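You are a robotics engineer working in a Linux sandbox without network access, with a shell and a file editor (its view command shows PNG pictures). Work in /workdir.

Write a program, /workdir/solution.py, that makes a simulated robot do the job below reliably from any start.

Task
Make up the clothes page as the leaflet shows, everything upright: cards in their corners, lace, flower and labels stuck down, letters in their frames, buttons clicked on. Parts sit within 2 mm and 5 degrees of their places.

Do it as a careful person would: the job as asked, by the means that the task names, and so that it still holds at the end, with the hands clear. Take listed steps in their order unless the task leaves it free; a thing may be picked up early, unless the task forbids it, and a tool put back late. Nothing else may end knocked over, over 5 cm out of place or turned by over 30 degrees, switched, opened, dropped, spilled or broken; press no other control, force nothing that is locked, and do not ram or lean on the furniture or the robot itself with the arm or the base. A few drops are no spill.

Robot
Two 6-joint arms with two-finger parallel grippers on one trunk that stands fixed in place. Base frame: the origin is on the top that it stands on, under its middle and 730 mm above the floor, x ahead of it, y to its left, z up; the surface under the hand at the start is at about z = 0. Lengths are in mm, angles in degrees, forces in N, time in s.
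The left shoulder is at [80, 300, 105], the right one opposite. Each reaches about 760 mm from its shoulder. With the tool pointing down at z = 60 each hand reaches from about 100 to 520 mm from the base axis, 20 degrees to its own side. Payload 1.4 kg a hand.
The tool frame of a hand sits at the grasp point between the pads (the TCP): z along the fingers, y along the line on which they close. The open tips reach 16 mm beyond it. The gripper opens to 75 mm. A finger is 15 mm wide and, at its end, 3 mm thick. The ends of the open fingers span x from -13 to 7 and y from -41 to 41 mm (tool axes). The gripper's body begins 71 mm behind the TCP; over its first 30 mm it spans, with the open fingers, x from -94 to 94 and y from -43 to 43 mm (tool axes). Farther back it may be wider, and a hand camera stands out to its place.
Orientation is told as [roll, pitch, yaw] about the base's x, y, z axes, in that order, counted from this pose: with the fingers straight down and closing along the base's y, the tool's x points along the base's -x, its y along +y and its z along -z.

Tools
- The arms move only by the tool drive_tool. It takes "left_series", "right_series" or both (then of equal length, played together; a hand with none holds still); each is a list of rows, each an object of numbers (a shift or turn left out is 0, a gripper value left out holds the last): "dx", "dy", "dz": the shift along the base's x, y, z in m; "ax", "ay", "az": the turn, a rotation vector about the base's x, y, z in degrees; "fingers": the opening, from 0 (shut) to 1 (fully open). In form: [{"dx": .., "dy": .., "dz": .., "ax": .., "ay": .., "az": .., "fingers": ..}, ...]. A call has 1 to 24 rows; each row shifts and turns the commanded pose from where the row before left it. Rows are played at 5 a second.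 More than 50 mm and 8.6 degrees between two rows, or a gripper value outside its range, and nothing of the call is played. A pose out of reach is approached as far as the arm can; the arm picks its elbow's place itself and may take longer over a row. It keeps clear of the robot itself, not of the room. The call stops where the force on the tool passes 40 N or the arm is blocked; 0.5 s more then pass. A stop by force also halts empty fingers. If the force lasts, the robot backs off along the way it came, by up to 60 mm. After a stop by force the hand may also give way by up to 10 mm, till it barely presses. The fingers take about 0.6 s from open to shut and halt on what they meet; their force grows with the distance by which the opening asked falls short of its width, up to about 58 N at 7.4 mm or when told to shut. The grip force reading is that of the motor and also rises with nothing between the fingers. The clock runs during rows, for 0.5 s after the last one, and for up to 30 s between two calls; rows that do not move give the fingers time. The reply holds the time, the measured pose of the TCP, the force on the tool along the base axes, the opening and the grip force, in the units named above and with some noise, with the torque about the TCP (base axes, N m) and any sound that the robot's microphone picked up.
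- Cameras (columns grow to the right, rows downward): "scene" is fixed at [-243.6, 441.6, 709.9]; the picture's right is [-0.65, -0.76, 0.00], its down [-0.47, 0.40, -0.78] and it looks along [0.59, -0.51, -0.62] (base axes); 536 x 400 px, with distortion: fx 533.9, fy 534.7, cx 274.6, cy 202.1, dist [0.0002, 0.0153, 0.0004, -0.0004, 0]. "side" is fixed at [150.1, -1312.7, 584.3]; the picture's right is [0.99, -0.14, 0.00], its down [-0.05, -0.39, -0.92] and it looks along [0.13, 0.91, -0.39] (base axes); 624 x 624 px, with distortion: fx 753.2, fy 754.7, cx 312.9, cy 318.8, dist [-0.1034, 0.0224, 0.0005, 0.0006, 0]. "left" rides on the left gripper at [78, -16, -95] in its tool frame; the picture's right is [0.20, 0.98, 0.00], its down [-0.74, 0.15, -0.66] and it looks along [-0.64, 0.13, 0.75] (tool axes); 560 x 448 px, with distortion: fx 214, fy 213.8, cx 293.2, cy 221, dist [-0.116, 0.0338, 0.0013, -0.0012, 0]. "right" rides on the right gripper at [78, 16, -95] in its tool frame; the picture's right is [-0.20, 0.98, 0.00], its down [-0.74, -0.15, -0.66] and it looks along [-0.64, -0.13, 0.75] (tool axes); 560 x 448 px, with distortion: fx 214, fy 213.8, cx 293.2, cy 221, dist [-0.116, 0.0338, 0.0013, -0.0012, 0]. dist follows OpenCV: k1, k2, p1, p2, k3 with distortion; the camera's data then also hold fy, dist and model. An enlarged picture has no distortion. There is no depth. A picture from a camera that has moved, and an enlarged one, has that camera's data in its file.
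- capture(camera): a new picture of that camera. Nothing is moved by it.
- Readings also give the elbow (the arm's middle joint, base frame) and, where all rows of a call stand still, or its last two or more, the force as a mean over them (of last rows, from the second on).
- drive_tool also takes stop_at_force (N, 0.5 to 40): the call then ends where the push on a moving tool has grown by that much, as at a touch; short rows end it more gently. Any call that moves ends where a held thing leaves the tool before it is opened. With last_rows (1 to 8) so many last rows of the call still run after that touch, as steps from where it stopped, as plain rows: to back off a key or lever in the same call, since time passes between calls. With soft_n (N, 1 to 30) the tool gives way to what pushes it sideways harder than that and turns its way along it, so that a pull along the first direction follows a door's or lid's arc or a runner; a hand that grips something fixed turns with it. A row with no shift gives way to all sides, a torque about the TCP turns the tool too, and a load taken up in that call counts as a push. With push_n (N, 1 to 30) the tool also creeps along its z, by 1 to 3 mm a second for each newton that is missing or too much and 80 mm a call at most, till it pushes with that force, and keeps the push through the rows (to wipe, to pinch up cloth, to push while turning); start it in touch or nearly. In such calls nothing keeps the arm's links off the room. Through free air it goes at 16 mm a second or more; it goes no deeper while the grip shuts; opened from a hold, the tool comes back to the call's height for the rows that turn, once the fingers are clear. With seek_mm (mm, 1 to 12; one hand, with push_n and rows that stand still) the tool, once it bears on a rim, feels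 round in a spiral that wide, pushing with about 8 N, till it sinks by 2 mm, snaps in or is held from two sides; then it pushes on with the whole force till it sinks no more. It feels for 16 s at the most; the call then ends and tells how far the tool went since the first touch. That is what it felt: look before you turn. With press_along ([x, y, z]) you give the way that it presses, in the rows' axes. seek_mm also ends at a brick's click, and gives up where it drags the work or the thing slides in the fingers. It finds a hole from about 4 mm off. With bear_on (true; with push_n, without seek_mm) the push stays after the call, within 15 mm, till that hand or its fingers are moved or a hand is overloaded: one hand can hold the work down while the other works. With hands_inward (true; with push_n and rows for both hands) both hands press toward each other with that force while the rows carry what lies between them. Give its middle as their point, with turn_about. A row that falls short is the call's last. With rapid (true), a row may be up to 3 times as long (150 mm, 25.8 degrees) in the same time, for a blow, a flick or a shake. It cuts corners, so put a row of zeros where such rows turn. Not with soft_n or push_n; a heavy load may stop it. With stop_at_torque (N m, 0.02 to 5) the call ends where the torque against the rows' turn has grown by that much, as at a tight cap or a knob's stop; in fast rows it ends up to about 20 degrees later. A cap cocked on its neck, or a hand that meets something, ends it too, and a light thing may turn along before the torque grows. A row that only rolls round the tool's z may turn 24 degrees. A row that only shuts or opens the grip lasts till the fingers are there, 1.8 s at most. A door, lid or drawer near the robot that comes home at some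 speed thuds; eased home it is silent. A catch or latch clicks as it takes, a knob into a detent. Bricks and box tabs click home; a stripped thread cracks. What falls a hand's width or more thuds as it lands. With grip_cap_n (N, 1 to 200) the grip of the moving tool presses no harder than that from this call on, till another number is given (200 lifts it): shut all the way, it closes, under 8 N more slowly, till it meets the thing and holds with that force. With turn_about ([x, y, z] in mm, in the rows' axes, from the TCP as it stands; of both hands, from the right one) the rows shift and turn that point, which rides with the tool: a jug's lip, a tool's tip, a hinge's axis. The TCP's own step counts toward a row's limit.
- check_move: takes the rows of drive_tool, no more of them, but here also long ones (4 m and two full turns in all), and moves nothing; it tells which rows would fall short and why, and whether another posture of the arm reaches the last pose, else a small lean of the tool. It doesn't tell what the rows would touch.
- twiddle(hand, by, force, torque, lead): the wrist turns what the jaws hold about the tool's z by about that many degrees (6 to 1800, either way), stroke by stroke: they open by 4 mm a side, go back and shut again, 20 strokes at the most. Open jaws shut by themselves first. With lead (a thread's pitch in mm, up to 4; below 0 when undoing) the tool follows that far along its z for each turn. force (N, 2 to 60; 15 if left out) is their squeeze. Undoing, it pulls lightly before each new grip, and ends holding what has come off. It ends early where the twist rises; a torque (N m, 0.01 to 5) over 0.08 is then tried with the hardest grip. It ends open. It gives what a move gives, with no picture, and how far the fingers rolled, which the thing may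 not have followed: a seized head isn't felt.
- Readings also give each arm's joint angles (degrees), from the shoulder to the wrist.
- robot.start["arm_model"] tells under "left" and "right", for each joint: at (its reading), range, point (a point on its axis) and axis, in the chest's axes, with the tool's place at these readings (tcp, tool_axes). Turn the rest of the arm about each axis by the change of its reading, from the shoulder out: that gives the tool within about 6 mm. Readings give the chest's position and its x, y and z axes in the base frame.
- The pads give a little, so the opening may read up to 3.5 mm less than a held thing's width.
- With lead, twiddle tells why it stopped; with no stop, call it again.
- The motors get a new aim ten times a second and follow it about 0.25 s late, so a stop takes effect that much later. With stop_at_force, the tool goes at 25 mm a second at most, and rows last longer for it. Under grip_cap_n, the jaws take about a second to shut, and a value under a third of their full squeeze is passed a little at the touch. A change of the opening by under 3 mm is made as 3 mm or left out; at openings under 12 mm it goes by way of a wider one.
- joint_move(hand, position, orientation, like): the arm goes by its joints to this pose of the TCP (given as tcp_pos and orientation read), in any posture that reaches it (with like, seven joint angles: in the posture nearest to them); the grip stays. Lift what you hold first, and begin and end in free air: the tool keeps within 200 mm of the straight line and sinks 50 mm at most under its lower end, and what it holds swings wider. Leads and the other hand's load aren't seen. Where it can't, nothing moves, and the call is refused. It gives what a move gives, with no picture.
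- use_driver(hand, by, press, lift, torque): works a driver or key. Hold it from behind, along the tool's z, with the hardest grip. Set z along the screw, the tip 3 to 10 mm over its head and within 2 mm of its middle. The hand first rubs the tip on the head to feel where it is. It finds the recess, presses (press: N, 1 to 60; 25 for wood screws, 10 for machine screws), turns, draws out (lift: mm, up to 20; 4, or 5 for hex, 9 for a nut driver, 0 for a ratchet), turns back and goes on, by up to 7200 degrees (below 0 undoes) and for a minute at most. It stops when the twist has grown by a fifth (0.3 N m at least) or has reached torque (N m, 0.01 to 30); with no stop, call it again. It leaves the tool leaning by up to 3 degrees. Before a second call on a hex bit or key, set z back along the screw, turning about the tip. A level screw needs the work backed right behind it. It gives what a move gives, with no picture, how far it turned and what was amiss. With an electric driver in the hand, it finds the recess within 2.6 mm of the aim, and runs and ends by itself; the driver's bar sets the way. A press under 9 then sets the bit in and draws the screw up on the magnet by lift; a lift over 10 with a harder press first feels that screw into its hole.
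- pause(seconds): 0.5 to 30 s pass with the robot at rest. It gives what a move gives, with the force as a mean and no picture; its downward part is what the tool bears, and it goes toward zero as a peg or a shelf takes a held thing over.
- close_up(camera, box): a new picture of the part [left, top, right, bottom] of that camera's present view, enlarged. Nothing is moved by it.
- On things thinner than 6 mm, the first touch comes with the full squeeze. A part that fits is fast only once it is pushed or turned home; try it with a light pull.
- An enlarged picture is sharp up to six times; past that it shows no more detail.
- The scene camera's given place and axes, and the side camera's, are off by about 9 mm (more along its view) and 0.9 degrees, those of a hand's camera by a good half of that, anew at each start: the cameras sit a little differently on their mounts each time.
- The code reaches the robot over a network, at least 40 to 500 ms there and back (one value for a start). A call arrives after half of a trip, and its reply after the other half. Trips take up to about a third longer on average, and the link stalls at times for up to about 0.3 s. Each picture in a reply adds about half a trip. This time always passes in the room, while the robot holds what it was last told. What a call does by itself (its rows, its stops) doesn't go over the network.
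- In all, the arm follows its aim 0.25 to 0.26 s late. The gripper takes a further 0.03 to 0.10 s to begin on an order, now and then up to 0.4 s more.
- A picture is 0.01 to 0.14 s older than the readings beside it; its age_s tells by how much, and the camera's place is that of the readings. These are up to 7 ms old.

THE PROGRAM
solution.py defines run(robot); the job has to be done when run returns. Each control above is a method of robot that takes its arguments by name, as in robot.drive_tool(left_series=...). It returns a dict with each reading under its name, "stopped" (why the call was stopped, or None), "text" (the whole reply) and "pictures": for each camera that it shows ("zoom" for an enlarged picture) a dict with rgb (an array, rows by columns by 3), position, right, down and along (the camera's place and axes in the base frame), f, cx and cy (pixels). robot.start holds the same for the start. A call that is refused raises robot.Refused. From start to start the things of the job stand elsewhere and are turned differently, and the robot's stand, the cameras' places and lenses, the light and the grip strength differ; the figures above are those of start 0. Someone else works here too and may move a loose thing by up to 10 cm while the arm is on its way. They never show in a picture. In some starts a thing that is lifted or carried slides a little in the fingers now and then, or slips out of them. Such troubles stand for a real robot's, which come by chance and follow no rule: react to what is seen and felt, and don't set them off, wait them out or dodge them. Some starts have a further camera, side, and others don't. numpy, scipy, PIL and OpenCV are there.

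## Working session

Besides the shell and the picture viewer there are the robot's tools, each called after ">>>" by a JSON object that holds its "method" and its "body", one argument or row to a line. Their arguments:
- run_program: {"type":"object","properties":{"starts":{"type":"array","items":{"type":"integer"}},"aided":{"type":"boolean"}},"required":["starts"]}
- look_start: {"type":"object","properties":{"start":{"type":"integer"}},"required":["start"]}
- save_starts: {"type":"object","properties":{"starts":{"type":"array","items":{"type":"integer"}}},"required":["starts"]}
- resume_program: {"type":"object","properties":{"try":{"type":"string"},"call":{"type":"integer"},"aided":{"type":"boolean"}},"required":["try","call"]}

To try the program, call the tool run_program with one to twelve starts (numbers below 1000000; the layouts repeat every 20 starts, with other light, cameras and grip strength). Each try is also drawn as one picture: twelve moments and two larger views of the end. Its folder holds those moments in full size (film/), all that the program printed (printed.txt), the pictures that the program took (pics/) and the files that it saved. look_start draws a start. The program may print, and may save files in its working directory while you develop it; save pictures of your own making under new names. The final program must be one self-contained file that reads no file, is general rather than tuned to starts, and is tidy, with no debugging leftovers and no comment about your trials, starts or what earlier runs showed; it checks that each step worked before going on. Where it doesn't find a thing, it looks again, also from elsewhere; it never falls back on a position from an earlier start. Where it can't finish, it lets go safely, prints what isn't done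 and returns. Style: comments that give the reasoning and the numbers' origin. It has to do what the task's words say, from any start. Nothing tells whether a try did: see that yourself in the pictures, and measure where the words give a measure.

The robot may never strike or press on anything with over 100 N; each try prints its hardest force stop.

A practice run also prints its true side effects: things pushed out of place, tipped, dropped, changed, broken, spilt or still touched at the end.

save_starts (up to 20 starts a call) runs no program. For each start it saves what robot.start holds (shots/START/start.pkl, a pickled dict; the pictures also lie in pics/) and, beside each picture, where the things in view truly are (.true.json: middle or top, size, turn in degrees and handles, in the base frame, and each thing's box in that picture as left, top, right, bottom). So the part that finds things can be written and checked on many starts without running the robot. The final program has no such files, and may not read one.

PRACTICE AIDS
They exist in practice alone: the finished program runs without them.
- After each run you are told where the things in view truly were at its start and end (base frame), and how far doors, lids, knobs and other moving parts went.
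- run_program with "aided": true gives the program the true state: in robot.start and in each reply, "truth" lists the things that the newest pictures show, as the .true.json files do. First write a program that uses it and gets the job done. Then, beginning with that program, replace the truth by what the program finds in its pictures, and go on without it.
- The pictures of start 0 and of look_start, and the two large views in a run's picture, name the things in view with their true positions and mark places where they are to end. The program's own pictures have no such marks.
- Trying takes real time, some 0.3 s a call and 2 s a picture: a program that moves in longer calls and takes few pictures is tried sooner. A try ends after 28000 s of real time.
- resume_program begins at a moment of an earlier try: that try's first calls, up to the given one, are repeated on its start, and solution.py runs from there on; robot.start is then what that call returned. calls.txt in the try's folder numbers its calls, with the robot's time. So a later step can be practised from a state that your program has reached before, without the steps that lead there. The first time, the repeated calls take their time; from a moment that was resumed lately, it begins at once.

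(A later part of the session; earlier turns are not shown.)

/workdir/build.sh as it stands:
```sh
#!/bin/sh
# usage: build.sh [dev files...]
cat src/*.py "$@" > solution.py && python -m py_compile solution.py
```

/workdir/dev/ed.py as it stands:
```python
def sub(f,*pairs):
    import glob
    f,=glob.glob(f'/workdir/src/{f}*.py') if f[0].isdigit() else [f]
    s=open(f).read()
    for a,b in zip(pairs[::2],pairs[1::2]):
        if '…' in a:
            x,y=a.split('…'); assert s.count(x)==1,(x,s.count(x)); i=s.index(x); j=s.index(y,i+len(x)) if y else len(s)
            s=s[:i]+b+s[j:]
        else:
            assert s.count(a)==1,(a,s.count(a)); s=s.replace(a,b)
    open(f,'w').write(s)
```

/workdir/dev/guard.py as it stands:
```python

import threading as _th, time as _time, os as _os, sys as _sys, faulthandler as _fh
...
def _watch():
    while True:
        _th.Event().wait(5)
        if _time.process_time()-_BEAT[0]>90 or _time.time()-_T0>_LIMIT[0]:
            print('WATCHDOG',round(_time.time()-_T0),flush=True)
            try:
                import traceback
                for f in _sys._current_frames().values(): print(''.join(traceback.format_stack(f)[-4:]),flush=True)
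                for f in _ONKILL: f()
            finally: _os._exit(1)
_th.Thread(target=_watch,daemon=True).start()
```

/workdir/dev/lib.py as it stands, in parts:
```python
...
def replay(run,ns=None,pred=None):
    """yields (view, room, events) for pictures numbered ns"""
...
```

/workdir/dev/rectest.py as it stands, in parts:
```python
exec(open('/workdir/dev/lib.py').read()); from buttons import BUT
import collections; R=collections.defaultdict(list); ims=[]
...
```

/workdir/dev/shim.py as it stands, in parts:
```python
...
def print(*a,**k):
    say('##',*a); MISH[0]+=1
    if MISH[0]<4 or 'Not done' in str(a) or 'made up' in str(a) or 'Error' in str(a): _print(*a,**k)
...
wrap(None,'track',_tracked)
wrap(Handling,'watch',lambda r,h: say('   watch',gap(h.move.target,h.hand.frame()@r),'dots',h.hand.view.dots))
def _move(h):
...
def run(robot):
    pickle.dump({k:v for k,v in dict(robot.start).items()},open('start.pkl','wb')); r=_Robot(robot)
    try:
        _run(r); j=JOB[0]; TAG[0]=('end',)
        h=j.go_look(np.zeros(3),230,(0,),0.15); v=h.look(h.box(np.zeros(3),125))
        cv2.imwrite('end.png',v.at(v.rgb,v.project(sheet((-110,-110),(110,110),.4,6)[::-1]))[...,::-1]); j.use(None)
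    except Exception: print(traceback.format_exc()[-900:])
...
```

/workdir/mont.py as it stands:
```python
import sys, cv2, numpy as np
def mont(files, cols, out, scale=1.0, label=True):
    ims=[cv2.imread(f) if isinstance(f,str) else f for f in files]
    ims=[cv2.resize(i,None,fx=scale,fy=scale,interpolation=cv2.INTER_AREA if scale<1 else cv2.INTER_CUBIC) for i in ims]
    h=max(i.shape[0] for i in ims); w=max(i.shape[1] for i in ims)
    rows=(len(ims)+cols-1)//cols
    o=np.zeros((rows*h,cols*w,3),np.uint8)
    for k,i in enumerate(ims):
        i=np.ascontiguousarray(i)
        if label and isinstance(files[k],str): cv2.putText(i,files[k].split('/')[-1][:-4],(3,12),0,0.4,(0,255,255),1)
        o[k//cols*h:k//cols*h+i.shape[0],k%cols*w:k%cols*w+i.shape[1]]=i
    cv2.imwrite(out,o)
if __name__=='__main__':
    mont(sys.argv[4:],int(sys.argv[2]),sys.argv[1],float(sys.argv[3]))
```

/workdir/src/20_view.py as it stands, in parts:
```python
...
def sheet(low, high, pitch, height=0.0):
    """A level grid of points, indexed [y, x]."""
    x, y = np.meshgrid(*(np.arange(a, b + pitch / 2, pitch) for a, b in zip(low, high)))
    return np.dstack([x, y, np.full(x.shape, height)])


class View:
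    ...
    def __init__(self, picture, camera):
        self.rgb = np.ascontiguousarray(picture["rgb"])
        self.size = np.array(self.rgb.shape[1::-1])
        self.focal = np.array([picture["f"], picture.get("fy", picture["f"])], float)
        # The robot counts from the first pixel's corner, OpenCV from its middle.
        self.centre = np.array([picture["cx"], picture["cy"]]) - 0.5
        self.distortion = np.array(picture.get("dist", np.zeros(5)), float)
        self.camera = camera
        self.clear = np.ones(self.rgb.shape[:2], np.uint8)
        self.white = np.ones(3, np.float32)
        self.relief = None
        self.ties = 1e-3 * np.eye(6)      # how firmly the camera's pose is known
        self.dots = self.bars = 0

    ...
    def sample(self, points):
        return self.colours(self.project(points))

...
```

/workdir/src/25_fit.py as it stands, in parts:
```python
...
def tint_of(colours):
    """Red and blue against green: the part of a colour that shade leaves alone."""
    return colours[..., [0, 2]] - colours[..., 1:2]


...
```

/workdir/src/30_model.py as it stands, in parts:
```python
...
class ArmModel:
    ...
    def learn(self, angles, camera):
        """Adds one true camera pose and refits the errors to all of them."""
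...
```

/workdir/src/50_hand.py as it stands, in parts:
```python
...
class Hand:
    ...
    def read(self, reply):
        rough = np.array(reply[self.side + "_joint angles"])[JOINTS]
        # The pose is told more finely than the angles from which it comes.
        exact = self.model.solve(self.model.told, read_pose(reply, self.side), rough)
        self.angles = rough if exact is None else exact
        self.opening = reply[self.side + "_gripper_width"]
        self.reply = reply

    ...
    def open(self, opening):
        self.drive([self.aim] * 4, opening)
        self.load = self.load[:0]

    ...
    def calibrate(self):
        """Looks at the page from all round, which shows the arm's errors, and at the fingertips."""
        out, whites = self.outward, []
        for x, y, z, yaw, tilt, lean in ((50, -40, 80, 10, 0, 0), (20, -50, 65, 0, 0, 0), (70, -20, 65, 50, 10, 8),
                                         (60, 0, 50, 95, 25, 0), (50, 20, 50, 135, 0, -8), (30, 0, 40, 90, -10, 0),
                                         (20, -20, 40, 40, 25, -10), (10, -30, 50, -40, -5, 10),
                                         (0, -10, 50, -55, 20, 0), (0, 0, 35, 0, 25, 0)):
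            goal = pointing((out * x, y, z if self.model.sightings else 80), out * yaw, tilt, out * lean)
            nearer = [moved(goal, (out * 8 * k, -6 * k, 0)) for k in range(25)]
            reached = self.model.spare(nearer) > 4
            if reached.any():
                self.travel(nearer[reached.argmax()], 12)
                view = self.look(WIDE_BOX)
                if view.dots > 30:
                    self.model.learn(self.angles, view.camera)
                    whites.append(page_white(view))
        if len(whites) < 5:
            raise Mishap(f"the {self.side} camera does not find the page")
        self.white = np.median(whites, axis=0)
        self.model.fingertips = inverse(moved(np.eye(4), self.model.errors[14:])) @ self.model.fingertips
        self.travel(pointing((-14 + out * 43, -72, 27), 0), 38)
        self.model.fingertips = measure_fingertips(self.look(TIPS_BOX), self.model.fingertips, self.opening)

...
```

>>> {"method": "run_program", "body": {
  "starts": [25,20,22,26,36,24],
  "aided": true
}}

```text
start 25: the program ran to its end; ended at 159 s after 131 calls; force stops 0; side effects: page photo is still touched; picture: runs/012_start25/film.png
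truly, at the start (base frame, mm): outfit card middle [453.0, 185.0, 28.0], turned -90.0 degrees; floral card middle [353.0, 310.0, 28.0], turned -90.0 degrees; style card middle [353.0, 185.0, 28.0], turned -90.0 degrees; brands card middle [453.0, 310.0, 28.0], turned -90.0 degrees; lace trim middle [258.0, 290.0, 27.0], turned -90.0 degrees; peach flower middle [258.0, 175.0, 33.0], turned -90.0 degrees; clothing label middle [338.0, -280.0, 28.0], turned -90.0 degrees; clothing label middle [338.0, -365.0, 28.0], turned -90.0 degrees; clothing label middle [338.0, -195.0, 28.0], turned -90.0 degrees; letter tile middle [505.0, -250.0, 24.0], turned 127.0 degrees; letter tile middle [488.0, -343.0, 24.0], turned -94.0 degrees; letter tile middle [411.0, -388.0, 24.0], turned 109.0 degrees; letter tile middle [369.0, -198.0, 24.0], turned -146.0 degrees; letter tile middle [437.0, -266.0, 24.0], turned -100.0 degrees; letter tile middle [408.0, -197.0, 24.0], turned -106.0 degrees; letter tile middle [451.0, -403.0, 24.0], turned -150.0 degrees
truly, at the end (base frame, mm): outfit card middle [363.0, 41.0, 64.0], turned -90.0 degrees; floral card middle [353.0, 310.0, 28.0], turned -90.0 degrees; style card middle [353.0, 185.0, 28.0], turned -90.0 degrees; brands card middle [453.0, 310.0, 28.0], turned -90.0 degrees; lace trim middle [258.0, 290.0, 27.0], turned -90.0 degrees; peach flower middle [258.0, 175.0, 33.0], turned -90.0 degrees; clothing label middle [338.0, -280.0, 28.0], turned -90.0 degrees; clothing label middle [338.0, -365.0, 28.0], turned -90.0 degrees; clothing label middle [338.0, -195.0, 28.0], turned -90.0 degrees; letter tile middle [505.0, -250.0, 24.0], turned 127.0 degrees; letter tile middle [488.0, -343.0, 24.0], turned -94.0 degrees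; letter tile middle [411.0, -388.0, 24.0], turned 109.0 degrees; letter tile middle [369.0, -198.0, 24.0], turned -146.0 degrees; letter tile middle [437.0, -266.0, 24.0], turned -100.0 degrees; letter tile middle [408.0, -197.0, 24.0], turned -106.0 degrees; letter tile middle [451.0, -403.0, 24.0], turned -150.0 degrees
^^^^^^
  File "solution.py", line 1924, in g
    r=f(*a,**k)
  File "solution.py", line 1852, in place
    if part.stuck or not (self.move(part) or self.make_room(part)):
                          ~~~~~~~~~^^^^^^
  File "solution.py", line 1830, in move
    Handling(part, move).carry_out()
    ~~~~~~~~~~~~~~~~~~~~~~~~~~~~~~^^
  File "solution.py", line 1924, in g
    r=f(*a,**k)
  File "solution.py", line 1529, in carry_out
    self.put()
    ~~~~~~~~^^
  File "solution.py", line 1594, in put
    if self.seat(place, self.line_up(place)):
                        ~~~~~~~~~~~~^^^^^^^
  File "solution.py", line 1608, in line_up
    held, goal = self.watch(WIDE_BOX), raised(place, meets + 9)
                 ~~~~~~~~~~^^^^^^^^^^
  File "solution.py", line 1925, in g
    if after: after(r,*a,**k)
              ~~~~~^^^^^^^^^^
TypeError: <lambda>() takes 2 positional arguments but 3 were given

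calls 131 cpu 17 wall 136 MB 284

start 20: the program ran to its end; ended at 173 s after 126 calls; force stops 0; side effects: page photo is still touched; picture: runs/012_start20/film.png
truly, at the start (base frame, mm): outfit card middle [453.0, 135.0, 28.0], turned -90.0 degrees; floral card middle [353.0, 260.0, 28.0], turned -90.0 degrees; style card middle [353.0, 135.0, 28.0], turned -90.0 degrees; brands card middle [453.0, 260.0, 28.0], turned -90.0 degrees; lace trim middle [258.0, 240.0, 27.0], turned -90.0 degrees; peach flower middle [258.0, 125.0, 33.0], turned -90.0 degrees; clothing label middle [338.0, -330.0, 28.0], turned -90.0 degrees; clothing label middle [338.0, -415.0, 28.0], turned -90.0 degrees; clothing label middle [338.0, -245.0, 28.0], turned -90.0 degrees; letter tile middle [461.0, -291.0, 24.0], turned 74.0 degrees; letter tile middle [425.0, -382.0, 24.0], turned -59.0 degrees; letter tile middle [327.0, -458.0, 24.0], turned 11.0 degrees; letter tile middle [490.0, -32.0, 24.0], turned -87.0 degrees; letter tile middle [482.0, -505.0, 6.0], turned -175.0 degrees; letter tile middle [466.0, -212.0, 24.0], turned -100.0 degrees; letter tile middle [557.0, -300.0, 9.0], turned 71.0 degrees
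truly, at the end (base frame, mm): outfit card middle [362.0, -11.0, 60.0], turned -90.0 degrees; floral card middle [353.0, 260.0, 28.0], turned -90.0 degrees; style card middle [353.0, 135.0, 28.0], turned -90.0 degrees; brands card middle [453.0, 260.0, 28.0], turned -90.0 degrees; lace trim middle [258.0, 240.0, 27.0], turned -90.0 degrees; peach flower middle [258.0, 125.0, 33.0], turned -90.0 degrees; clothing label middle [338.0, -330.0, 28.0], turned -90.0 degrees; clothing label middle [338.0, -415.0, 28.0], turned -90.0 degrees; clothing label middle [338.0, -245.0, 28.0], turned -90.0 degrees; letter tile middle [461.0, -291.0, 24.0], turned 74.0 degrees; letter tile middle [425.0, -382.0, 24.0], turned -59.0 degrees; letter tile middle [327.0, -458.0, 24.0], turned 11.0 degrees; letter tile middle [490.0, -32.0, 24.0], turned -87.0 degrees; letter tile middle [482.0, -505.0, 6.0], turned -175.0 degrees; letter tile middle [466.0, -212.0, 24.0], turned -100.0 degrees; letter tile middle [557.0, -300.0, 9.0], turned 71.0 degrees
^^^^^^
  File "solution.py", line 1924, in g
    r=f(*a,**k)
  File "solution.py", line 1852, in place
    if part.stuck or not (self.move(part) or self.make_room(part)):
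                          ~~~~~~~~~^^^^^^
  File "solution.py", line 1830, in move
    Handling(part, move).carry_out()
    ~~~~~~~~~~~~~~~~~~~~~~~~~~~~~~^^
  File "solution.py", line 1924, in g
    r=f(*a,**k)
  File "solution.py", line 1529, in carry_out
    self.put()
    ~~~~~~~~^^
  File "solution.py", line 1594, in put
    if self.seat(place, self.line_up(place)):
                        ~~~~~~~~~~~~^^^^^^^
  File "solution.py", line 1608, in line_up
    held, goal = self.watch(WIDE_BOX), raised(place, meets + 9)
                 ~~~~~~~~~~^^^^^^^^^^
  File "solution.py", line 1925, in g
    if after: after(r,*a,**k)
              ~~~~~^^^^^^^^^^
TypeError: <lambda>() takes 2 positional arguments but 3 were given

calls 126 cpu 16 wall 143 MB 284

start 22: the program ran to its end; ended at 177 s after 128 calls; force stops 0; side effects: page photo is still touched; picture: runs/012_start22/film.png
truly, at the start (base frame, mm): outfit card middle [453.0, 185.0, 28.0], turned -90.0 degrees; floral card middle [353.0, 310.0, 28.0], turned -90.0 degrees; style card middle [353.0, 185.0, 28.0], turned -90.0 degrees; brands card middle [453.0, 310.0, 28.0], turned -90.0 degrees; lace trim middle [258.0, 290.0, 27.0], turned -90.0 degrees; peach flower middle [258.0, 175.0, 33.0], turned -90.0 degrees; clothing label middle [338.0, -280.0, 28.0], turned -90.0 degrees; clothing label middle [338.0, -365.0, 28.0], turned -90.0 degrees; clothing label middle [338.0, -195.0, 28.0], turned -90.0 degrees; letter tile middle [525.0, -270.0, 9.0], turned -121.0 degrees; letter tile middle [297.0, -425.0, 9.0], turned -102.0 degrees; letter tile middle [480.0, -359.0, 24.0], turned -42.0 degrees; letter tile middle [377.0, -199.0, 24.0], turned -113.0 degrees; letter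 tile middle [499.0, -398.0, 24.0], turned 13.0 degrees; letter tile middle [494.0, -148.0, 24.0], turned -104.0 degrees; letter tile middle [460.0, -268.0, 24.0], turned 86.0 degrees
truly, at the end (base frame, mm): outfit card middle [361.0, 37.0, 58.0], turned -91.0 degrees; floral card middle [353.0, 310.0, 28.0], turned -90.0 degrees; style card middle [353.0, 185.0, 28.0], turned -90.0 degrees; brands card middle [453.0, 310.0, 28.0], turned -90.0 degrees; lace trim middle [258.0, 290.0, 27.0], turned -90.0 degrees; peach flower middle [258.0, 175.0, 33.0], turned -90.0 degrees; clothing label middle [338.0, -280.0, 28.0], turned -90.0 degrees; clothing label middle [338.0, -365.0, 28.0], turned -90.0 degrees; clothing label middle [338.0, -195.0, 28.0], turned -90.0 degrees; letter tile middle [525.0, -270.0, 9.0], turned -121.0 degrees; letter tile middle [297.0, -425.0, 9.0], turned -102.0 degrees; letter tile middle [480.0, -359.0, 24.0], turned -42.0 degrees; letter tile middle [377.0, -199.0, 24.0], turned -113.0 degrees; letter tile middle [499.0, -398.0, 24.0], turned 13.0 degrees; letter tile middle [494.0, -148.0, 24.0], turned -104.0 degrees; letter tile middle [460.0, -268.0, 24.0], turned 86.0 degrees
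^^^^^^
  File "solution.py", line 1924, in g
    r=f(*a,**k)
  File "solution.py", line 1852, in place
    if part.stuck or not (self.move(part) or self.make_room(part)):
                          ~~~~~~~~~^^^^^^
  File "solution.py", line 1830, in move
    Handling(part, move).carry_out()
    ~~~~~~~~~~~~~~~~~~~~~~~~~~~~~~^^
  File "solution.py", line 1924, in g
    r=f(*a,**k)
  File "solution.py", line 1529, in carry_out
    self.put()
    ~~~~~~~~^^
  File "solution.py", line 1594, in put
    if self.seat(place, self.line_up(place)):
                        ~~~~~~~~~~~~^^^^^^^
  File "solution.py", line 1608, in line_up
    held, goal = self.watch(WIDE_BOX), raised(place, meets + 9)
                 ~~~~~~~~~~^^^^^^^^^^
  File "solution.py", line 1925, in g
    if after: after(r,*a,**k)
              ~~~~~^^^^^^^^^^
TypeError: <lambda>() takes 2 positional arguments but 3 were given

calls 128 cpu 16 wall 139 MB 288

start 26: the program ran to its end; ended at 204 s after 121 calls; force stops 0; side effects: page photo is still touched; picture: runs/012_start26/film.png
truly, at the start (base frame, mm): outfit card middle [453.0, 135.0, 28.0], turned -90.0 degrees; floral card middle [353.0, 260.0, 28.0], turned -90.0 degrees; style card middle [353.0, 135.0, 28.0], turned -90.0 degrees; brands card middle [453.0, 260.0, 28.0], turned -90.0 degrees; lace trim middle [258.0, 240.0, 27.0], turned -90.0 degrees; peach flower middle [258.0, 125.0, 33.0], turned -90.0 degrees; clothing label middle [338.0, -330.0, 28.0], turned -90.0 degrees; clothing label middle [338.0, -415.0, 28.0], turned -90.0 degrees; clothing label middle [338.0, -245.0, 28.0], turned -90.0 degrees; letter tile middle [451.0, -526.0, 6.0], turned -159.0 degrees; letter tile middle [429.0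, -396.0, 24.0], turned 146.0 degrees; letter tile middle [484.0, -473.0, 10.0], turned 119.0 degrees; letter tile middle [484.0, 48.0, 24.0], turned -136.0 degrees; letter tile middle [478.0, -381.0, 24.0], turned 32.0 degrees; letter tile middle [494.0, -189.0, 24.0], turned 109.0 degrees; letter tile middle [402.0, -350.0, 24.0], turned -18.0 degrees
truly, at the end (base frame, mm): outfit card middle [361.0, -11.0, 63.0], turned -90.0 degrees; floral card middle [353.0, 260.0, 28.0], turned -90.0 degrees; style card middle [353.0, 135.0, 28.0], turned -90.0 degrees; brands card middle [453.0, 260.0, 28.0], turned -90.0 degrees; lace trim middle [258.0, 240.0, 27.0], turned -90.0 degrees; peach flower middle [258.0, 125.0, 33.0], turned -90.0 degrees; clothing label middle [338.0, -330.0, 28.0], turned -90.0 degrees; clothing label middle [338.0, -415.0, 28.0], turned -90.0 degrees; clothing label middle [338.0, -245.0, 28.0], turned -90.0 degrees; letter tile middle [451.0, -526.0, 6.0], turned -159.0 degrees; letter tile middle [429.0, -396.0, 24.0], turned 145.0 degrees; letter tile middle [484.0, -473.0, 10.0], turned 119.0 degrees; letter tile middle [484.0, 48.0, 24.0], turned -136.0 degrees; letter tile middle [478.0, -381.0, 24.0], turned 32.0 degrees; letter tile middle [494.0, -189.0, 24.0], turned 109.0 degrees; letter tile middle [402.0, -350.0, 24.0], turned -18.0 degrees
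^^^^^^
  File "solution.py", line 1924, in g
    r=f(*a,**k)
  File "solution.py", line 1852, in place
    if part.stuck or not (self.move(part) or self.make_room(part)):
                          ~~~~~~~~~^^^^^^
  File "solution.py", line 1830, in move
    Handling(part, move).carry_out()
    ~~~~~~~~~~~~~~~~~~~~~~~~~~~~~~^^
  File "solution.py", line 1924, in g
    r=f(*a,**k)
  File "solution.py", line 1529, in carry_out
    self.put()
    ~~~~~~~~^^
  File "solution.py", line 1594, in put
    if self.seat(place, self.line_up(place)):
                        ~~~~~~~~~~~~^^^^^^^
  File "solution.py", line 1608, in line_up
    held, goal = self.watch(WIDE_BOX), raised(place, meets + 9)
                 ~~~~~~~~~~^^^^^^^^^^
  File "solution.py", line 1925, in g
    if after: after(r,*a,**k)
              ~~~~~^^^^^^^^^^
TypeError: <lambda>() takes 2 positional arguments but 3 were given

calls 121 cpu 14 wall 146 MB 284

start 36: the program ran to its end; ended at 161 s after 133 calls; force stops 0; side effects: page photo is still touched; picture: runs/012_start36/film.png
truly, at the start (base frame, mm): outfit card middle [453.0, 185.0, 28.0], turned -90.0 degrees; floral card middle [353.0, 310.0, 28.0], turned -90.0 degrees; style card middle [353.0, 185.0, 28.0], turned -90.0 degrees; brands card middle [453.0, 310.0, 28.0], turned -90.0 degrees; lace trim middle [258.0, 290.0, 27.0], turned -90.0 degrees; peach flower middle [258.0, 175.0, 33.0], turned -90.0 degrees; clothing label middle [338.0, -280.0, 28.0], turned -90.0 degrees; clothing label middle [338.0, -365.0, 28.0], turned -90.0 degrees; clothing label middle [338.0, -195.0, 28.0], turned -90.0 degrees; letter tile middle [447.0, -430.0, 9.0], turned 169.0 degrees; letter tile middle [520.0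, -418.0, 6.0], turned -147.0 degrees; letter tile middle [450.0, -285.0, 24.0], turned 128.0 degrees; letter tile middle [467.0, -26.0, 24.0], turned 10.0 degrees; letter tile middle [394.0, -305.0, 24.0], turned -145.0 degrees; letter tile middle [373.0, -200.0, 24.0], turned -78.0 degrees; letter tile middle [429.0, -452.0, 6.0], turned 72.0 degrees
truly, at the end (base frame, mm): outfit card middle [364.0, 38.0, 60.0], turned -90.0 degrees; floral card middle [353.0, 310.0, 28.0], turned -90.0 degrees; style card middle [353.0, 185.0, 28.0], turned -90.0 degrees; brands card middle [453.0, 310.0, 28.0], turned -90.0 degrees; lace trim middle [258.0, 290.0, 27.0], turned -90.0 degrees; peach flower middle [258.0, 175.0, 33.0], turned -90.0 degrees; clothing label middle [338.0, -280.0, 28.0], turned -90.0 degrees; clothing label middle [338.0, -365.0, 28.0], turned -90.0 degrees; clothing label middle [338.0, -195.0, 28.0], turned -90.0 degrees; letter tile middle [447.0, -430.0, 9.0], turned 169.0 degrees; letter tile middle [520.0, -418.0, 6.0], turned -147.0 degrees; letter tile middle [450.0, -285.0, 24.0], turned 128.0 degrees; letter tile middle [467.0, -26.0, 24.0], turned 10.0 degrees; letter tile middle [394.0, -305.0, 24.0], turned -145.0 degrees; letter tile middle [373.0, -200.0, 24.0], turned -78.0 degrees; letter tile middle [429.0, -452.0, 6.0], turned 72.0 degrees
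^^^^^^
  File "solution.py", line 1924, in g
    r=f(*a,**k)
  File "solution.py", line 1852, in place
    if part.stuck or not (self.move(part) or self.make_room(part)):
                          ~~~~~~~~~^^^^^^
  File "solution.py", line 1830, in move
    Handling(part, move).carry_out()
    ~~~~~~~~~~~~~~~~~~~~~~~~~~~~~~^^
  File "solution.py", line 1924, in g
    r=f(*a,**k)
  File "solution.py", line 1529, in carry_out
    self.put()
    ~~~~~~~~^^
  File "solution.py", line 1594, in put
    if self.seat(place, self.line_up(place)):
                        ~~~~~~~~~~~~^^^^^^^
  File "solution.py", line 1608, in line_up
    held, goal = self.watch(WIDE_BOX), raised(place, meets + 9)
                 ~~~~~~~~~~^^^^^^^^^^
  File "solution.py", line 1925, in g
    if after: after(r,*a,**k)
              ~~~~~^^^^^^^^^^
TypeError: <lambda>() takes 2 positional arguments but 3 were given

calls 133 cpu 16 wall 149 MB 288

start 24: the program ran to its end; ended at 189 s after 137 calls; force stops 0; side effects: page photo is still touched; picture: runs/012_start24/film.png
truly, at the start (base frame, mm): outfit card middle [453.0, 135.0, 28.0], turned -90.0 degrees; floral card middle [353.0, 260.0, 28.0], turned -90.0 degrees; style card middle [353.0, 135.0, 28.0], turned -90.0 degrees; brands card middle [453.0, 260.0, 28.0], turned -90.0 degrees; lace trim middle [258.0, 240.0, 27.0], turned -90.0 degrees; peach flower middle [258.0, 125.0, 33.0], turned -90.0 degrees; clothing label middle [338.0, -330.0, 28.0], turned -90.0 degrees; clothing label middle [338.0, -415.0, 28.0], turned -90.0 degrees; clothing label middle [338.0, -245.0, 28.0], turned -90.0 degrees; letter tile middle [390.0, -440.0, 24.0], turned -88.0 degrees; letter tile middle [493.0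, -295.0, 24.0], turned 120.0 degrees; letter tile middle [468.0, -446.0, 24.0], turned 12.0 degrees; letter tile middle [496.0, 25.0, 24.0], turned 121.0 degrees; letter tile middle [442.0, -412.0, 24.0], turned 74.0 degrees; letter tile middle [478.0, -191.0, 24.0], turned -75.0 degrees; letter tile middle [524.0, -368.0, 6.0], turned -90.0 degrees
truly, at the end (base frame, mm): outfit card middle [363.0, -11.0, 64.0], turned -90.0 degrees; floral card middle [353.0, 260.0, 28.0], turned -90.0 degrees; style card middle [353.0, 135.0, 28.0], turned -90.0 degrees; brands card middle [453.0, 260.0, 28.0], turned -90.0 degrees; lace trim middle [258.0, 240.0, 27.0], turned -90.0 degrees; clothing label middle [338.0, -330.0, 28.0], turned -90.0 degrees; clothing label middle [338.0, -415.0, 28.0], turned -90.0 degrees; clothing label middle [338.0, -245.0, 28.0], turned -90.0 degrees; letter tile middle [390.0, -440.0, 24.0], turned -88.0 degrees; letter tile middle [493.0, -295.0, 24.0], turned 120.0 degrees; letter tile middle [468.0, -446.0, 24.0], turned 12.0 degrees; letter tile middle [496.0, 25.0, 24.0], turned 121.0 degrees; letter tile middle [442.0, -412.0, 24.0], turned 74.0 degrees; letter tile middle [478.0, -191.0, 24.0], turned -75.0 degrees; letter tile middle [524.0, -368.0, 6.0], turned -90.0 degrees; snap button middle [169.0, -213.0, 5.0], turned -22.0 degrees
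^^^^^^
  File "solution.py", line 1924, in g
    r=f(*a,**k)
  File "solution.py", line 1852, in place
    if part.stuck or not (self.move(part) or self.make_room(part)):
                          ~~~~~~~~~^^^^^^
  File "solution.py", line 1830, in move
    Handling(part, move).carry_out()
    ~~~~~~~~~~~~~~~~~~~~~~~~~~~~~~^^
  File "solution.py", line 1924, in g
    r=f(*a,**k)
  File "solution.py", line 1529, in carry_out
    self.put()
    ~~~~~~~~^^
  File "solution.py", line 1594, in put
    if self.seat(place, self.line_up(place)):
                        ~~~~~~~~~~~~^^^^^^^
  File "solution.py", line 1608, in line_up
    held, goal = self.watch(WIDE_BOX), raised(place, meets + 9)
                 ~~~~~~~~~~^^^^^^^^^^
  File "solution.py", line 1925, in g
    if after: after(r,*a,**k)
              ~~~~~^^^^^^^^^^
TypeError: <lambda>() takes 2 positional arguments but 3 were given

calls 137 cpu 18 wall 158 MB 285
```

```bash
cd /workdir; sed -i "s/wrap(Handling,'watch',lambda r,h:/wrap(Handling,'watch',lambda r,h,*a:/; s/except Exception: print(traceback.format_exc()\[-900:\])/except Exception: say(traceback.format_exc()); _print(traceback.format_exc()[-150:])/" dev/shim.py; ./build.sh dev/guard.py dev/shim.py; grep -h -E "missing|##" runs/012*/log.txt; ./lg 012_start36 0 200 | cut -c1-110 | sed 's/letter //'; for s in 20 22 24 25 26; do ./lg 012_start$s 0 200 | grep -A9 MOVE; done; free -m
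```

```text
 111 missing []
 126 ## ^^^^^^
 114 missing ['flower']
 128 ## ^^^^^^
 123 missing []
 137 ## ^^^^^^
 117 missing []
 131 ## ^^^^^^
 108 missing []
 121 ## ^^^^^^
 118 missing ['letter H', 'button 4']
 133 ## ^^^^^^
 23 cal right 21 [278.9 -281]
 46 cal left 21 [-320.8 -287.6]
 50 id black label [8.5 129.5 0] 12 -> None True d0 b0
 51 id grey label [8.5 129.5 0] 12 -> None True d0 b0
 52 id outfit card [-209 120.5 0] 12 -> [-204.8 115.6 5.5 -0.2 -0.1 0] True d0 b0
 53 id grey label [-308 24.5 0] 12 -> None True d0 b0
 54 id black label [-308 24.5 0] 12 -> None True d0 b0
 55 id style card [-209 17 0] 12 -> [-206.9 15.9 5.6 -0.1 -0.2 -0.4] True d18 b0
 56 id T [5.5 126.5 0] 8 -> [6.2 129.8 2 0 0 99.9] True d0 b0
 57 id flower [-309.5 20 0] 8 -> None True d0 b0
 58 id C [-306.5 35 0] 8 -> None False d0 b0
 59 id button 1 [43 110 0] 8 -> None False d0 b0
 63 id lace [-314 -79 0] 12 -> [-309.5 -79.2 5 0 -0.1 0] True d0 b0
 64 id black label [-201.5 -79 0] 12 -> None True d0 b0
 65 id grey label [-201.5 -79 0] 12 -> None True d0 b0
 66 id flower [-198.5 -73 0] 8 -> [-194.6 -79.2 11 0 0 0] True d0 b0
 70 id button 1 [-26 -171 0] 8 -> None False d0 b0
 71 id button 1 [-41 -106.5 0] 8 -> None False d31 b0
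 78 id brands card [-326.5 121.5 0] 12 -> [-329.8 115.6 5.5 -0.2 0 0] True d0 b12
 79 id floral card [-329.5 19.5 0] 12 -> [-329.7 15.8 5.5 -0.2 0.1 0] True d0 b18
 87 id black label [267 113 0] 12 -> None True d0 b0
 88 id grey label [267 113 0] 12 -> None True d0 b0
 89 id O [264 113 0] 8 -> [264.6 112.6 2 0 0 -142] True d0 b0
 90 id H [282 54.5 0] 8 -> [284.6 56.6 2 0 0 -55.1] True d0 b0
 94 id grey label [264 0.5 0] 12 -> [259.8 0.8 6 0 0.1 0.2] True d0 b0
 95 id black label [175.5 0.5 0] 12 -> [174.8 0.8 6 0 0 0.1] True d0 b0
 96 id button 1 [226.5 -109 0] 8 -> [224.4 -108 1 0 0 4.9] True d0 b0
 97 id C [339 3.5 0] 8 -> None False d0 b0
 101 id button 2 [-12 -171 0] 8 -> None False d0 b0
 102 id button 2 [310.5 -171 0] 8 -> [322.1 -168.2 -17 0 0 2.5] True d0 b0
 103 id button 3 [-43.5 -106.5 0] 8 -> None False d30 b0
 110 id red label [344 1.5 0] 12 -> [345 0.9 6 0 0 -0.1] True d0 b10
 111 id button 3 [381.5 -30 0] 8 -> [380.8 -30.3 1 0 0 -5.4] True d0 b0
 112 id E [180.5 33 0] 8 -> [180.1 35.8 2 0 0 11.8] True d0 b13
 116 id S [426.5 88.5 0] 8 -> [432.4 91.8 -16 -145.5 -106 0] True d0 b0
 117 id C [407 106.5 0] 8 -> [410.1 109.8 -13 74.1 61.3 61.2] True d0 b0
 118 id L [398 172.5 0] 8 -> [398.2 182.6 -16 0 0 -57.6] True d0 b0
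 118 missing ['H', 'button 4']
 122 id outfit card [-204.8 115.6 5.5] 8 -> [-204.8 115.8 5.5 0 -0.2 0] True d0 b18
 122 MOVE outfit card left tilt 0 0 idx 1 3 7 0 slack 6.0 6.0 final
 129 shut 56.6 13.1
 133 ## ^^^^^^
 115 MOVE outfit card left tilt 5 5 idx 1 3 8 0 slack 6.0 6.0 final
 122 shut 56.3 15.4
 126 track outfit card [0.5 0.3 -0.1 0 0.3 -0.1] 0.48 d148 b34
 126 track outfit card [-0.3 0.1 -3.8 0 0.3 0.1] 0.90 d148 b34
 126 ## ^^^^^^
 118 MOVE outfit card left tilt 5 5 idx 1 3 8 0 slack 6.0 6.0 final
 124 shut 56.4 11.6
 128 ## ^^^^^^
 127 MOVE outfit card left tilt 5 5 idx 1 3 8 0 slack 6.0 6.0 final
 133 shut 56.3 16.3
 137 ## ^^^^^^
 121 MOVE outfit card left tilt 0 0 idx 1 3 7 0 slack 6.0 6.0 final
 127 shut 56.7 11.6
 131 ## ^^^^^^
 112 MOVE outfit card left tilt 5 5 idx 1 3 8 0 slack 6.0 6.0 final
 117 shut 56.6 13.5
 121 ## ^^^^^^
               total        used        free      shared  buff/cache   available
Mem:            3984         366        3106          13         747        3618
Swap:              0           0           0
```

```bash
cd /workdir; python - <<'E'
exec(open('/workdir/dev/ed.py').read())
sub('50','''                    self.model.learn(self.angles, view.camera)
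                    whites''','''                    whites''')
E
./lg 012_start22 0 114 | grep -E "flower|-19[0-9.]* -7"; python - <<'E'
exec(open('/workdir/dev/lib.py').read())
for v,room,ev in replay('012_start36',range(88,119),lambda c,e:c['view']['distortion'].any()):
    p=room.parts[13]; c,s=v.sample(np.array([284.6,56.6,2])+sheet((-4,-4),(4,4),1)); print(v.n,v.bars,p.pose is None,tint_of(c.mean(0)).T,s.mean())
E
./show 012_start36 70 101 59 012_start22 $(./lg 012_start22 0 114 | grep -E "id flower" | awk '{print $1}') w=380 c=4
```

```text
 58 id flower [-200 -71.5 0] 8 -> None True d0 b0
 68 id flower [-188.5 -69 0] 8 -> None True d0 b0
 114 missing ['flower']
93 0 False [[-0.6  -0.57 -0.54 -0.51 -0.5  -0.48 -0.42 -0.33 -0.28]
 [-0.   -0.   -0.    0.01  0.01  0.   -0.   -0.    0.  ]] 1.0
100 0 False [[ 0.01  0.    0.    0.   -0.   -0.01  0.   -0.   -0.01]
 [ 0.04  0.05  0.05  0.04  0.03  0.02  0.01 -0.    0.01]] 0.0
106 49 False [[-0.46 -0.44 -0.43 -0.44 -0.46 -0.47 -0.49 -0.52 -0.55]
 [ 0.01  0.01  0.01  0.01  0.01  0.01  0.01  0.    0.  ]] 1.0
109 94 False [[-0.36 -0.27 -0.24 -0.25 -0.28 -0.33 -0.37 -0.4  -0.43]
 [ 0.01  0.01  0.01  0.01  0.01  0.    0.    0.    0.01]] 1.0
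115 76 False [[-0.33 -0.29 -0.17 -0.12 -0.18 -0.27 -0.33 -0.37 -0.37]
 [-0.   -0.   -0.   -0.   -0.   -0.   -0.   -0.01 -0.  ]] 1.0
```

View /workdir/v/a.png

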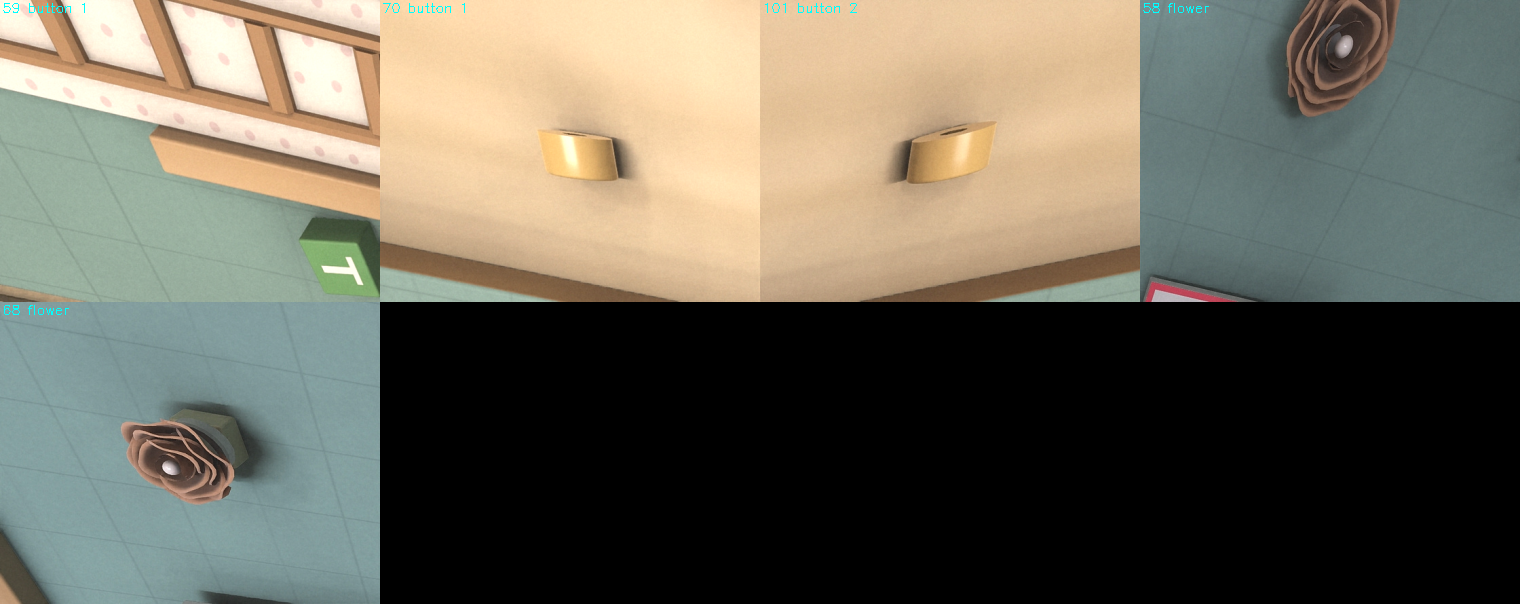

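```bash
cd /workdir && ls && wc -l src/* && cat build.sh dev/shim.py dev/guard.py
```

```text
__pycache__
build.sh
dev
lg
mont.py
pics
runs
shots
show
solution.py
src
start0
v
   18 src/00_head.py
   80 src/10_geometry.py
   42 src/15_kit.py
  131 src/17_parts.py
  182 src/20_view.py
   36 src/22_grid.py
  152 src/25_fit.py
  154 src/30_model.py
   97 src/40_room.py
  206 src/42_find.py
   35 src/45_fingers.py
  229 src/50_hand.py
  144 src/60_plan.py
  189 src/65_move.py
  188 src/70_job.py
 1883 total
#!/bin/sh
# usage: build.sh [dev files...]
cat src/*.py "$@" > solution.py && python -m py_compile solution.py

import pickle, time, traceback
np.set_printoptions(precision=1, suppress=True, linewidth=200)
LOGF=open('log.pk','wb'); TXT=open('log.txt','w'); TAG=[('ready',)]; N=[0]; JOB=[]; _print=print
def say(*a): _print(f'{N[0]:4d}',*a,file=TXT,flush=True)
MISH=[0]; MAXCALLS=[1300]
def print(*a,**k):
    say('##',*a); MISH[0]+=1
    if MISH[0]<4 or 'Not done' in str(a) or 'made up' in str(a) or 'Error' in str(a): _print(*a,**k)
def dump(**e): pickle.dump(dict(e,n=N[0],tag=TAG[0]),LOGF); LOGF.flush()
class _Robot:
    def __init__(s,r): s.r=r; s.start=r.start; s.Refused=r.Refused; s.last=None
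    def __getattr__(s,k):
        def call(**a):
            if N[0]>MAXCALLS[0]: raise RuntimeError('too many calls')
            s.last=r=getattr(s.r,k)(**a); N[0]+=1; _BEAT[0]=time.process_time()
            if k in('drive_tool','joint_move'):
                x=[l for l in r['text'].split('\n') if l and not l.startswith(('left','right','chest','t:','stops so far'))]
                if x or r['stopped']: say('   text',x,r['stopped'])
            return r
        return call
def wrap(cls,name,after=None,before=None):
    f=getattr(cls,name) if cls else globals()[name]
    def g(*a,**k):
        if before: before(*a,**k)
        r=f(*a,**k)
        if after: after(r,*a,**k)
        return r
    if cls: setattr(cls,name,g)
    else: globals()[name]=g
def P6(F): return None if F is None else np.r_[F[:3,3],turn_of(F)]
def _looked(v,s,*a,**k):
    d=dict(v.__dict__); d.pop('clear'); d.pop('relief'); d['rgb']=cv2.imencode('.jpg',v.rgb,[1,96,cv2.IMWRITE_JPEG_SAMPLING_FACTOR,cv2.IMWRITE_JPEG_SAMPLING_FACTOR_444])[1]
    s.view=v; dump(kind='pic',side=s.side,aim=s.aim.copy(),q=s.angles.copy(),view=d,w=s.opening,errors=s.model.errors.copy(),tips=s.model.fingertips.copy(),drift=s.drift,truth=s.robot.last.get('truth'),poses=[p.pose for p in s.room.parts])
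wrap(Hand,'look',_looked)
wrap(Hand,'read',lambda r,s,rep: dump(kind='move',side=s.side,q=s.angles.copy(),reply={k:v for k,v in dict(rep).items() if k not in('pictures','text','arm_model')}))
wrap(Hand,'drive',lambda r,s,*a,**k: dump(kind='aim',side=s.side,q=s.angles.copy(),aim=s.aim.copy()))
wrap(Hand,'calibrate',lambda r,s: say('cal',s.side,len(s.model.sightings),s.foot()))
wrap(Hand,'shut',lambda r,s,f: say('   shut',s.opening,s.reply[s.side+'_gripper_force']))
wrap(Hand,'lower',lambda r,s,d: say(f'   lower {d:.1f} F',s.reply.get(s.side+'_mean force'),'at',s.frame()[:3,3]))
wrap(Hand,'press',lambda r,s,q,f: say(f'   press {f} F',s.reply.get(s.side+'_mean force'),'at',s.frame()[:3,3]))
wrap(Job,'identify',lambda r,j,h,p,pt,reach: say('  id',p.name,pt,reach,'->',P6(p.pose),p.top_known,f'd{r.dots} b{r.bars}'))
wrap(None,'recognise',lambda r,v,room,p,*a: dump(kind='rec',part=p.name,args=a,out=r,marks=p.marks if p.is_flat else None))
def _tracked(r,v,p,F,*a):
    dump(kind='track',part=p.name,args=(F,*a),out=r[0],share=r[1],marks=p.marks if p.is_flat else None,top=p.top_known)
    if r[1]<.75 or norm(gap(F,r[0]))>1.5: say('    track',p.name,gap(F,r[0]),f'{r[1]:.2f} d{v.dots} b{v.bars}')
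wrap(None,'track',_tracked)
wrap(Handling,'watch',lambda r,h,*a: say('   watch',gap(h.move.target,h.hand.frame()@r),'dots',h.hand.view.dots))
def _move(h):
    m=h.move; tl=lambda F:int(round(np.degrees(np.arcsin(-(F@m.grasp)[2,0])))); TAG[0]=(h.part.name,)
    say(' MOVE',h.part.name,m.hand.side,'tilt',tl(m.source),tl(m.target),'idx',*m.index,'slack',m.slack,m.release,'final' if m.final else m.target[:3,3])
wrap(Handling,'carry_out',None,_move)
def _placed(r,j,p): say('PLACED' if p.done else 'FAILED',p.name,None if p.pose is None else gap(p.place,p.pose),'t',j.hands[0].reply['t'])
wrap(Job,'place',_placed,lambda j,p:TAG.__setitem__(0,(p.name,)))
wrap(Job,'look_over',lambda r,j:say('OVER',[p.name for p in j.parts if not p.done]))
def _ready(r,j): say('missing',[p.name for p in j.parts if p.pose is None]); dump(kind='room',fixed=np.float16(j.room.fixed),clutter=np.float16(j.room.clutter))
wrap(Job,'get_ready',_ready,lambda j:JOB.append(j))
_run=run
def run(robot):
    pickle.dump({k:v for k,v in dict(robot.start).items()},open('start.pkl','wb')); r=_Robot(robot)
    try:
        _run(r); j=JOB[0]; TAG[0]=('end',)
        h=j.go_look(np.zeros(3),230,(0,),0.15); v=h.look(h.box(np.zeros(3),125))
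        cv2.imwrite('end.png',v.at(v.rgb,v.project(sheet((-110,-110),(110,110),.4,6)[::-1]))[...,::-1]); j.use(None)
    except Exception: say(traceback.format_exc()); _print(traceback.format_exc()[-150:])
    _print('calls',N[0],'cpu',round(time.process_time()),'wall',round(time.time()-_T0),'MB',__import__('resource').getrusage(0).ru_maxrss//1024)

import threading as _th, time as _time, os as _os, sys as _sys, faulthandler as _fh
_BEAT=[_time.process_time()]; _T0=_time.time(); _LIMIT=[4200]; _ONKILL=[]
def _watch():
    while True:
        _th.Event().wait(5)
        if _time.process_time()-_BEAT[0]>90 or _time.time()-_T0>_LIMIT[0]:
            print('WATCHDOG',round(_time.time()-_T0),flush=True)
            try:
                import traceback
                for f in _sys._current_frames().values(): print(''.join(traceback.format_stack(f)[-4:]),flush=True)
                for f in _ONKILL: f()
            finally: _os._exit(1)
_th.Thread(target=_watch,daemon=True).start()
```

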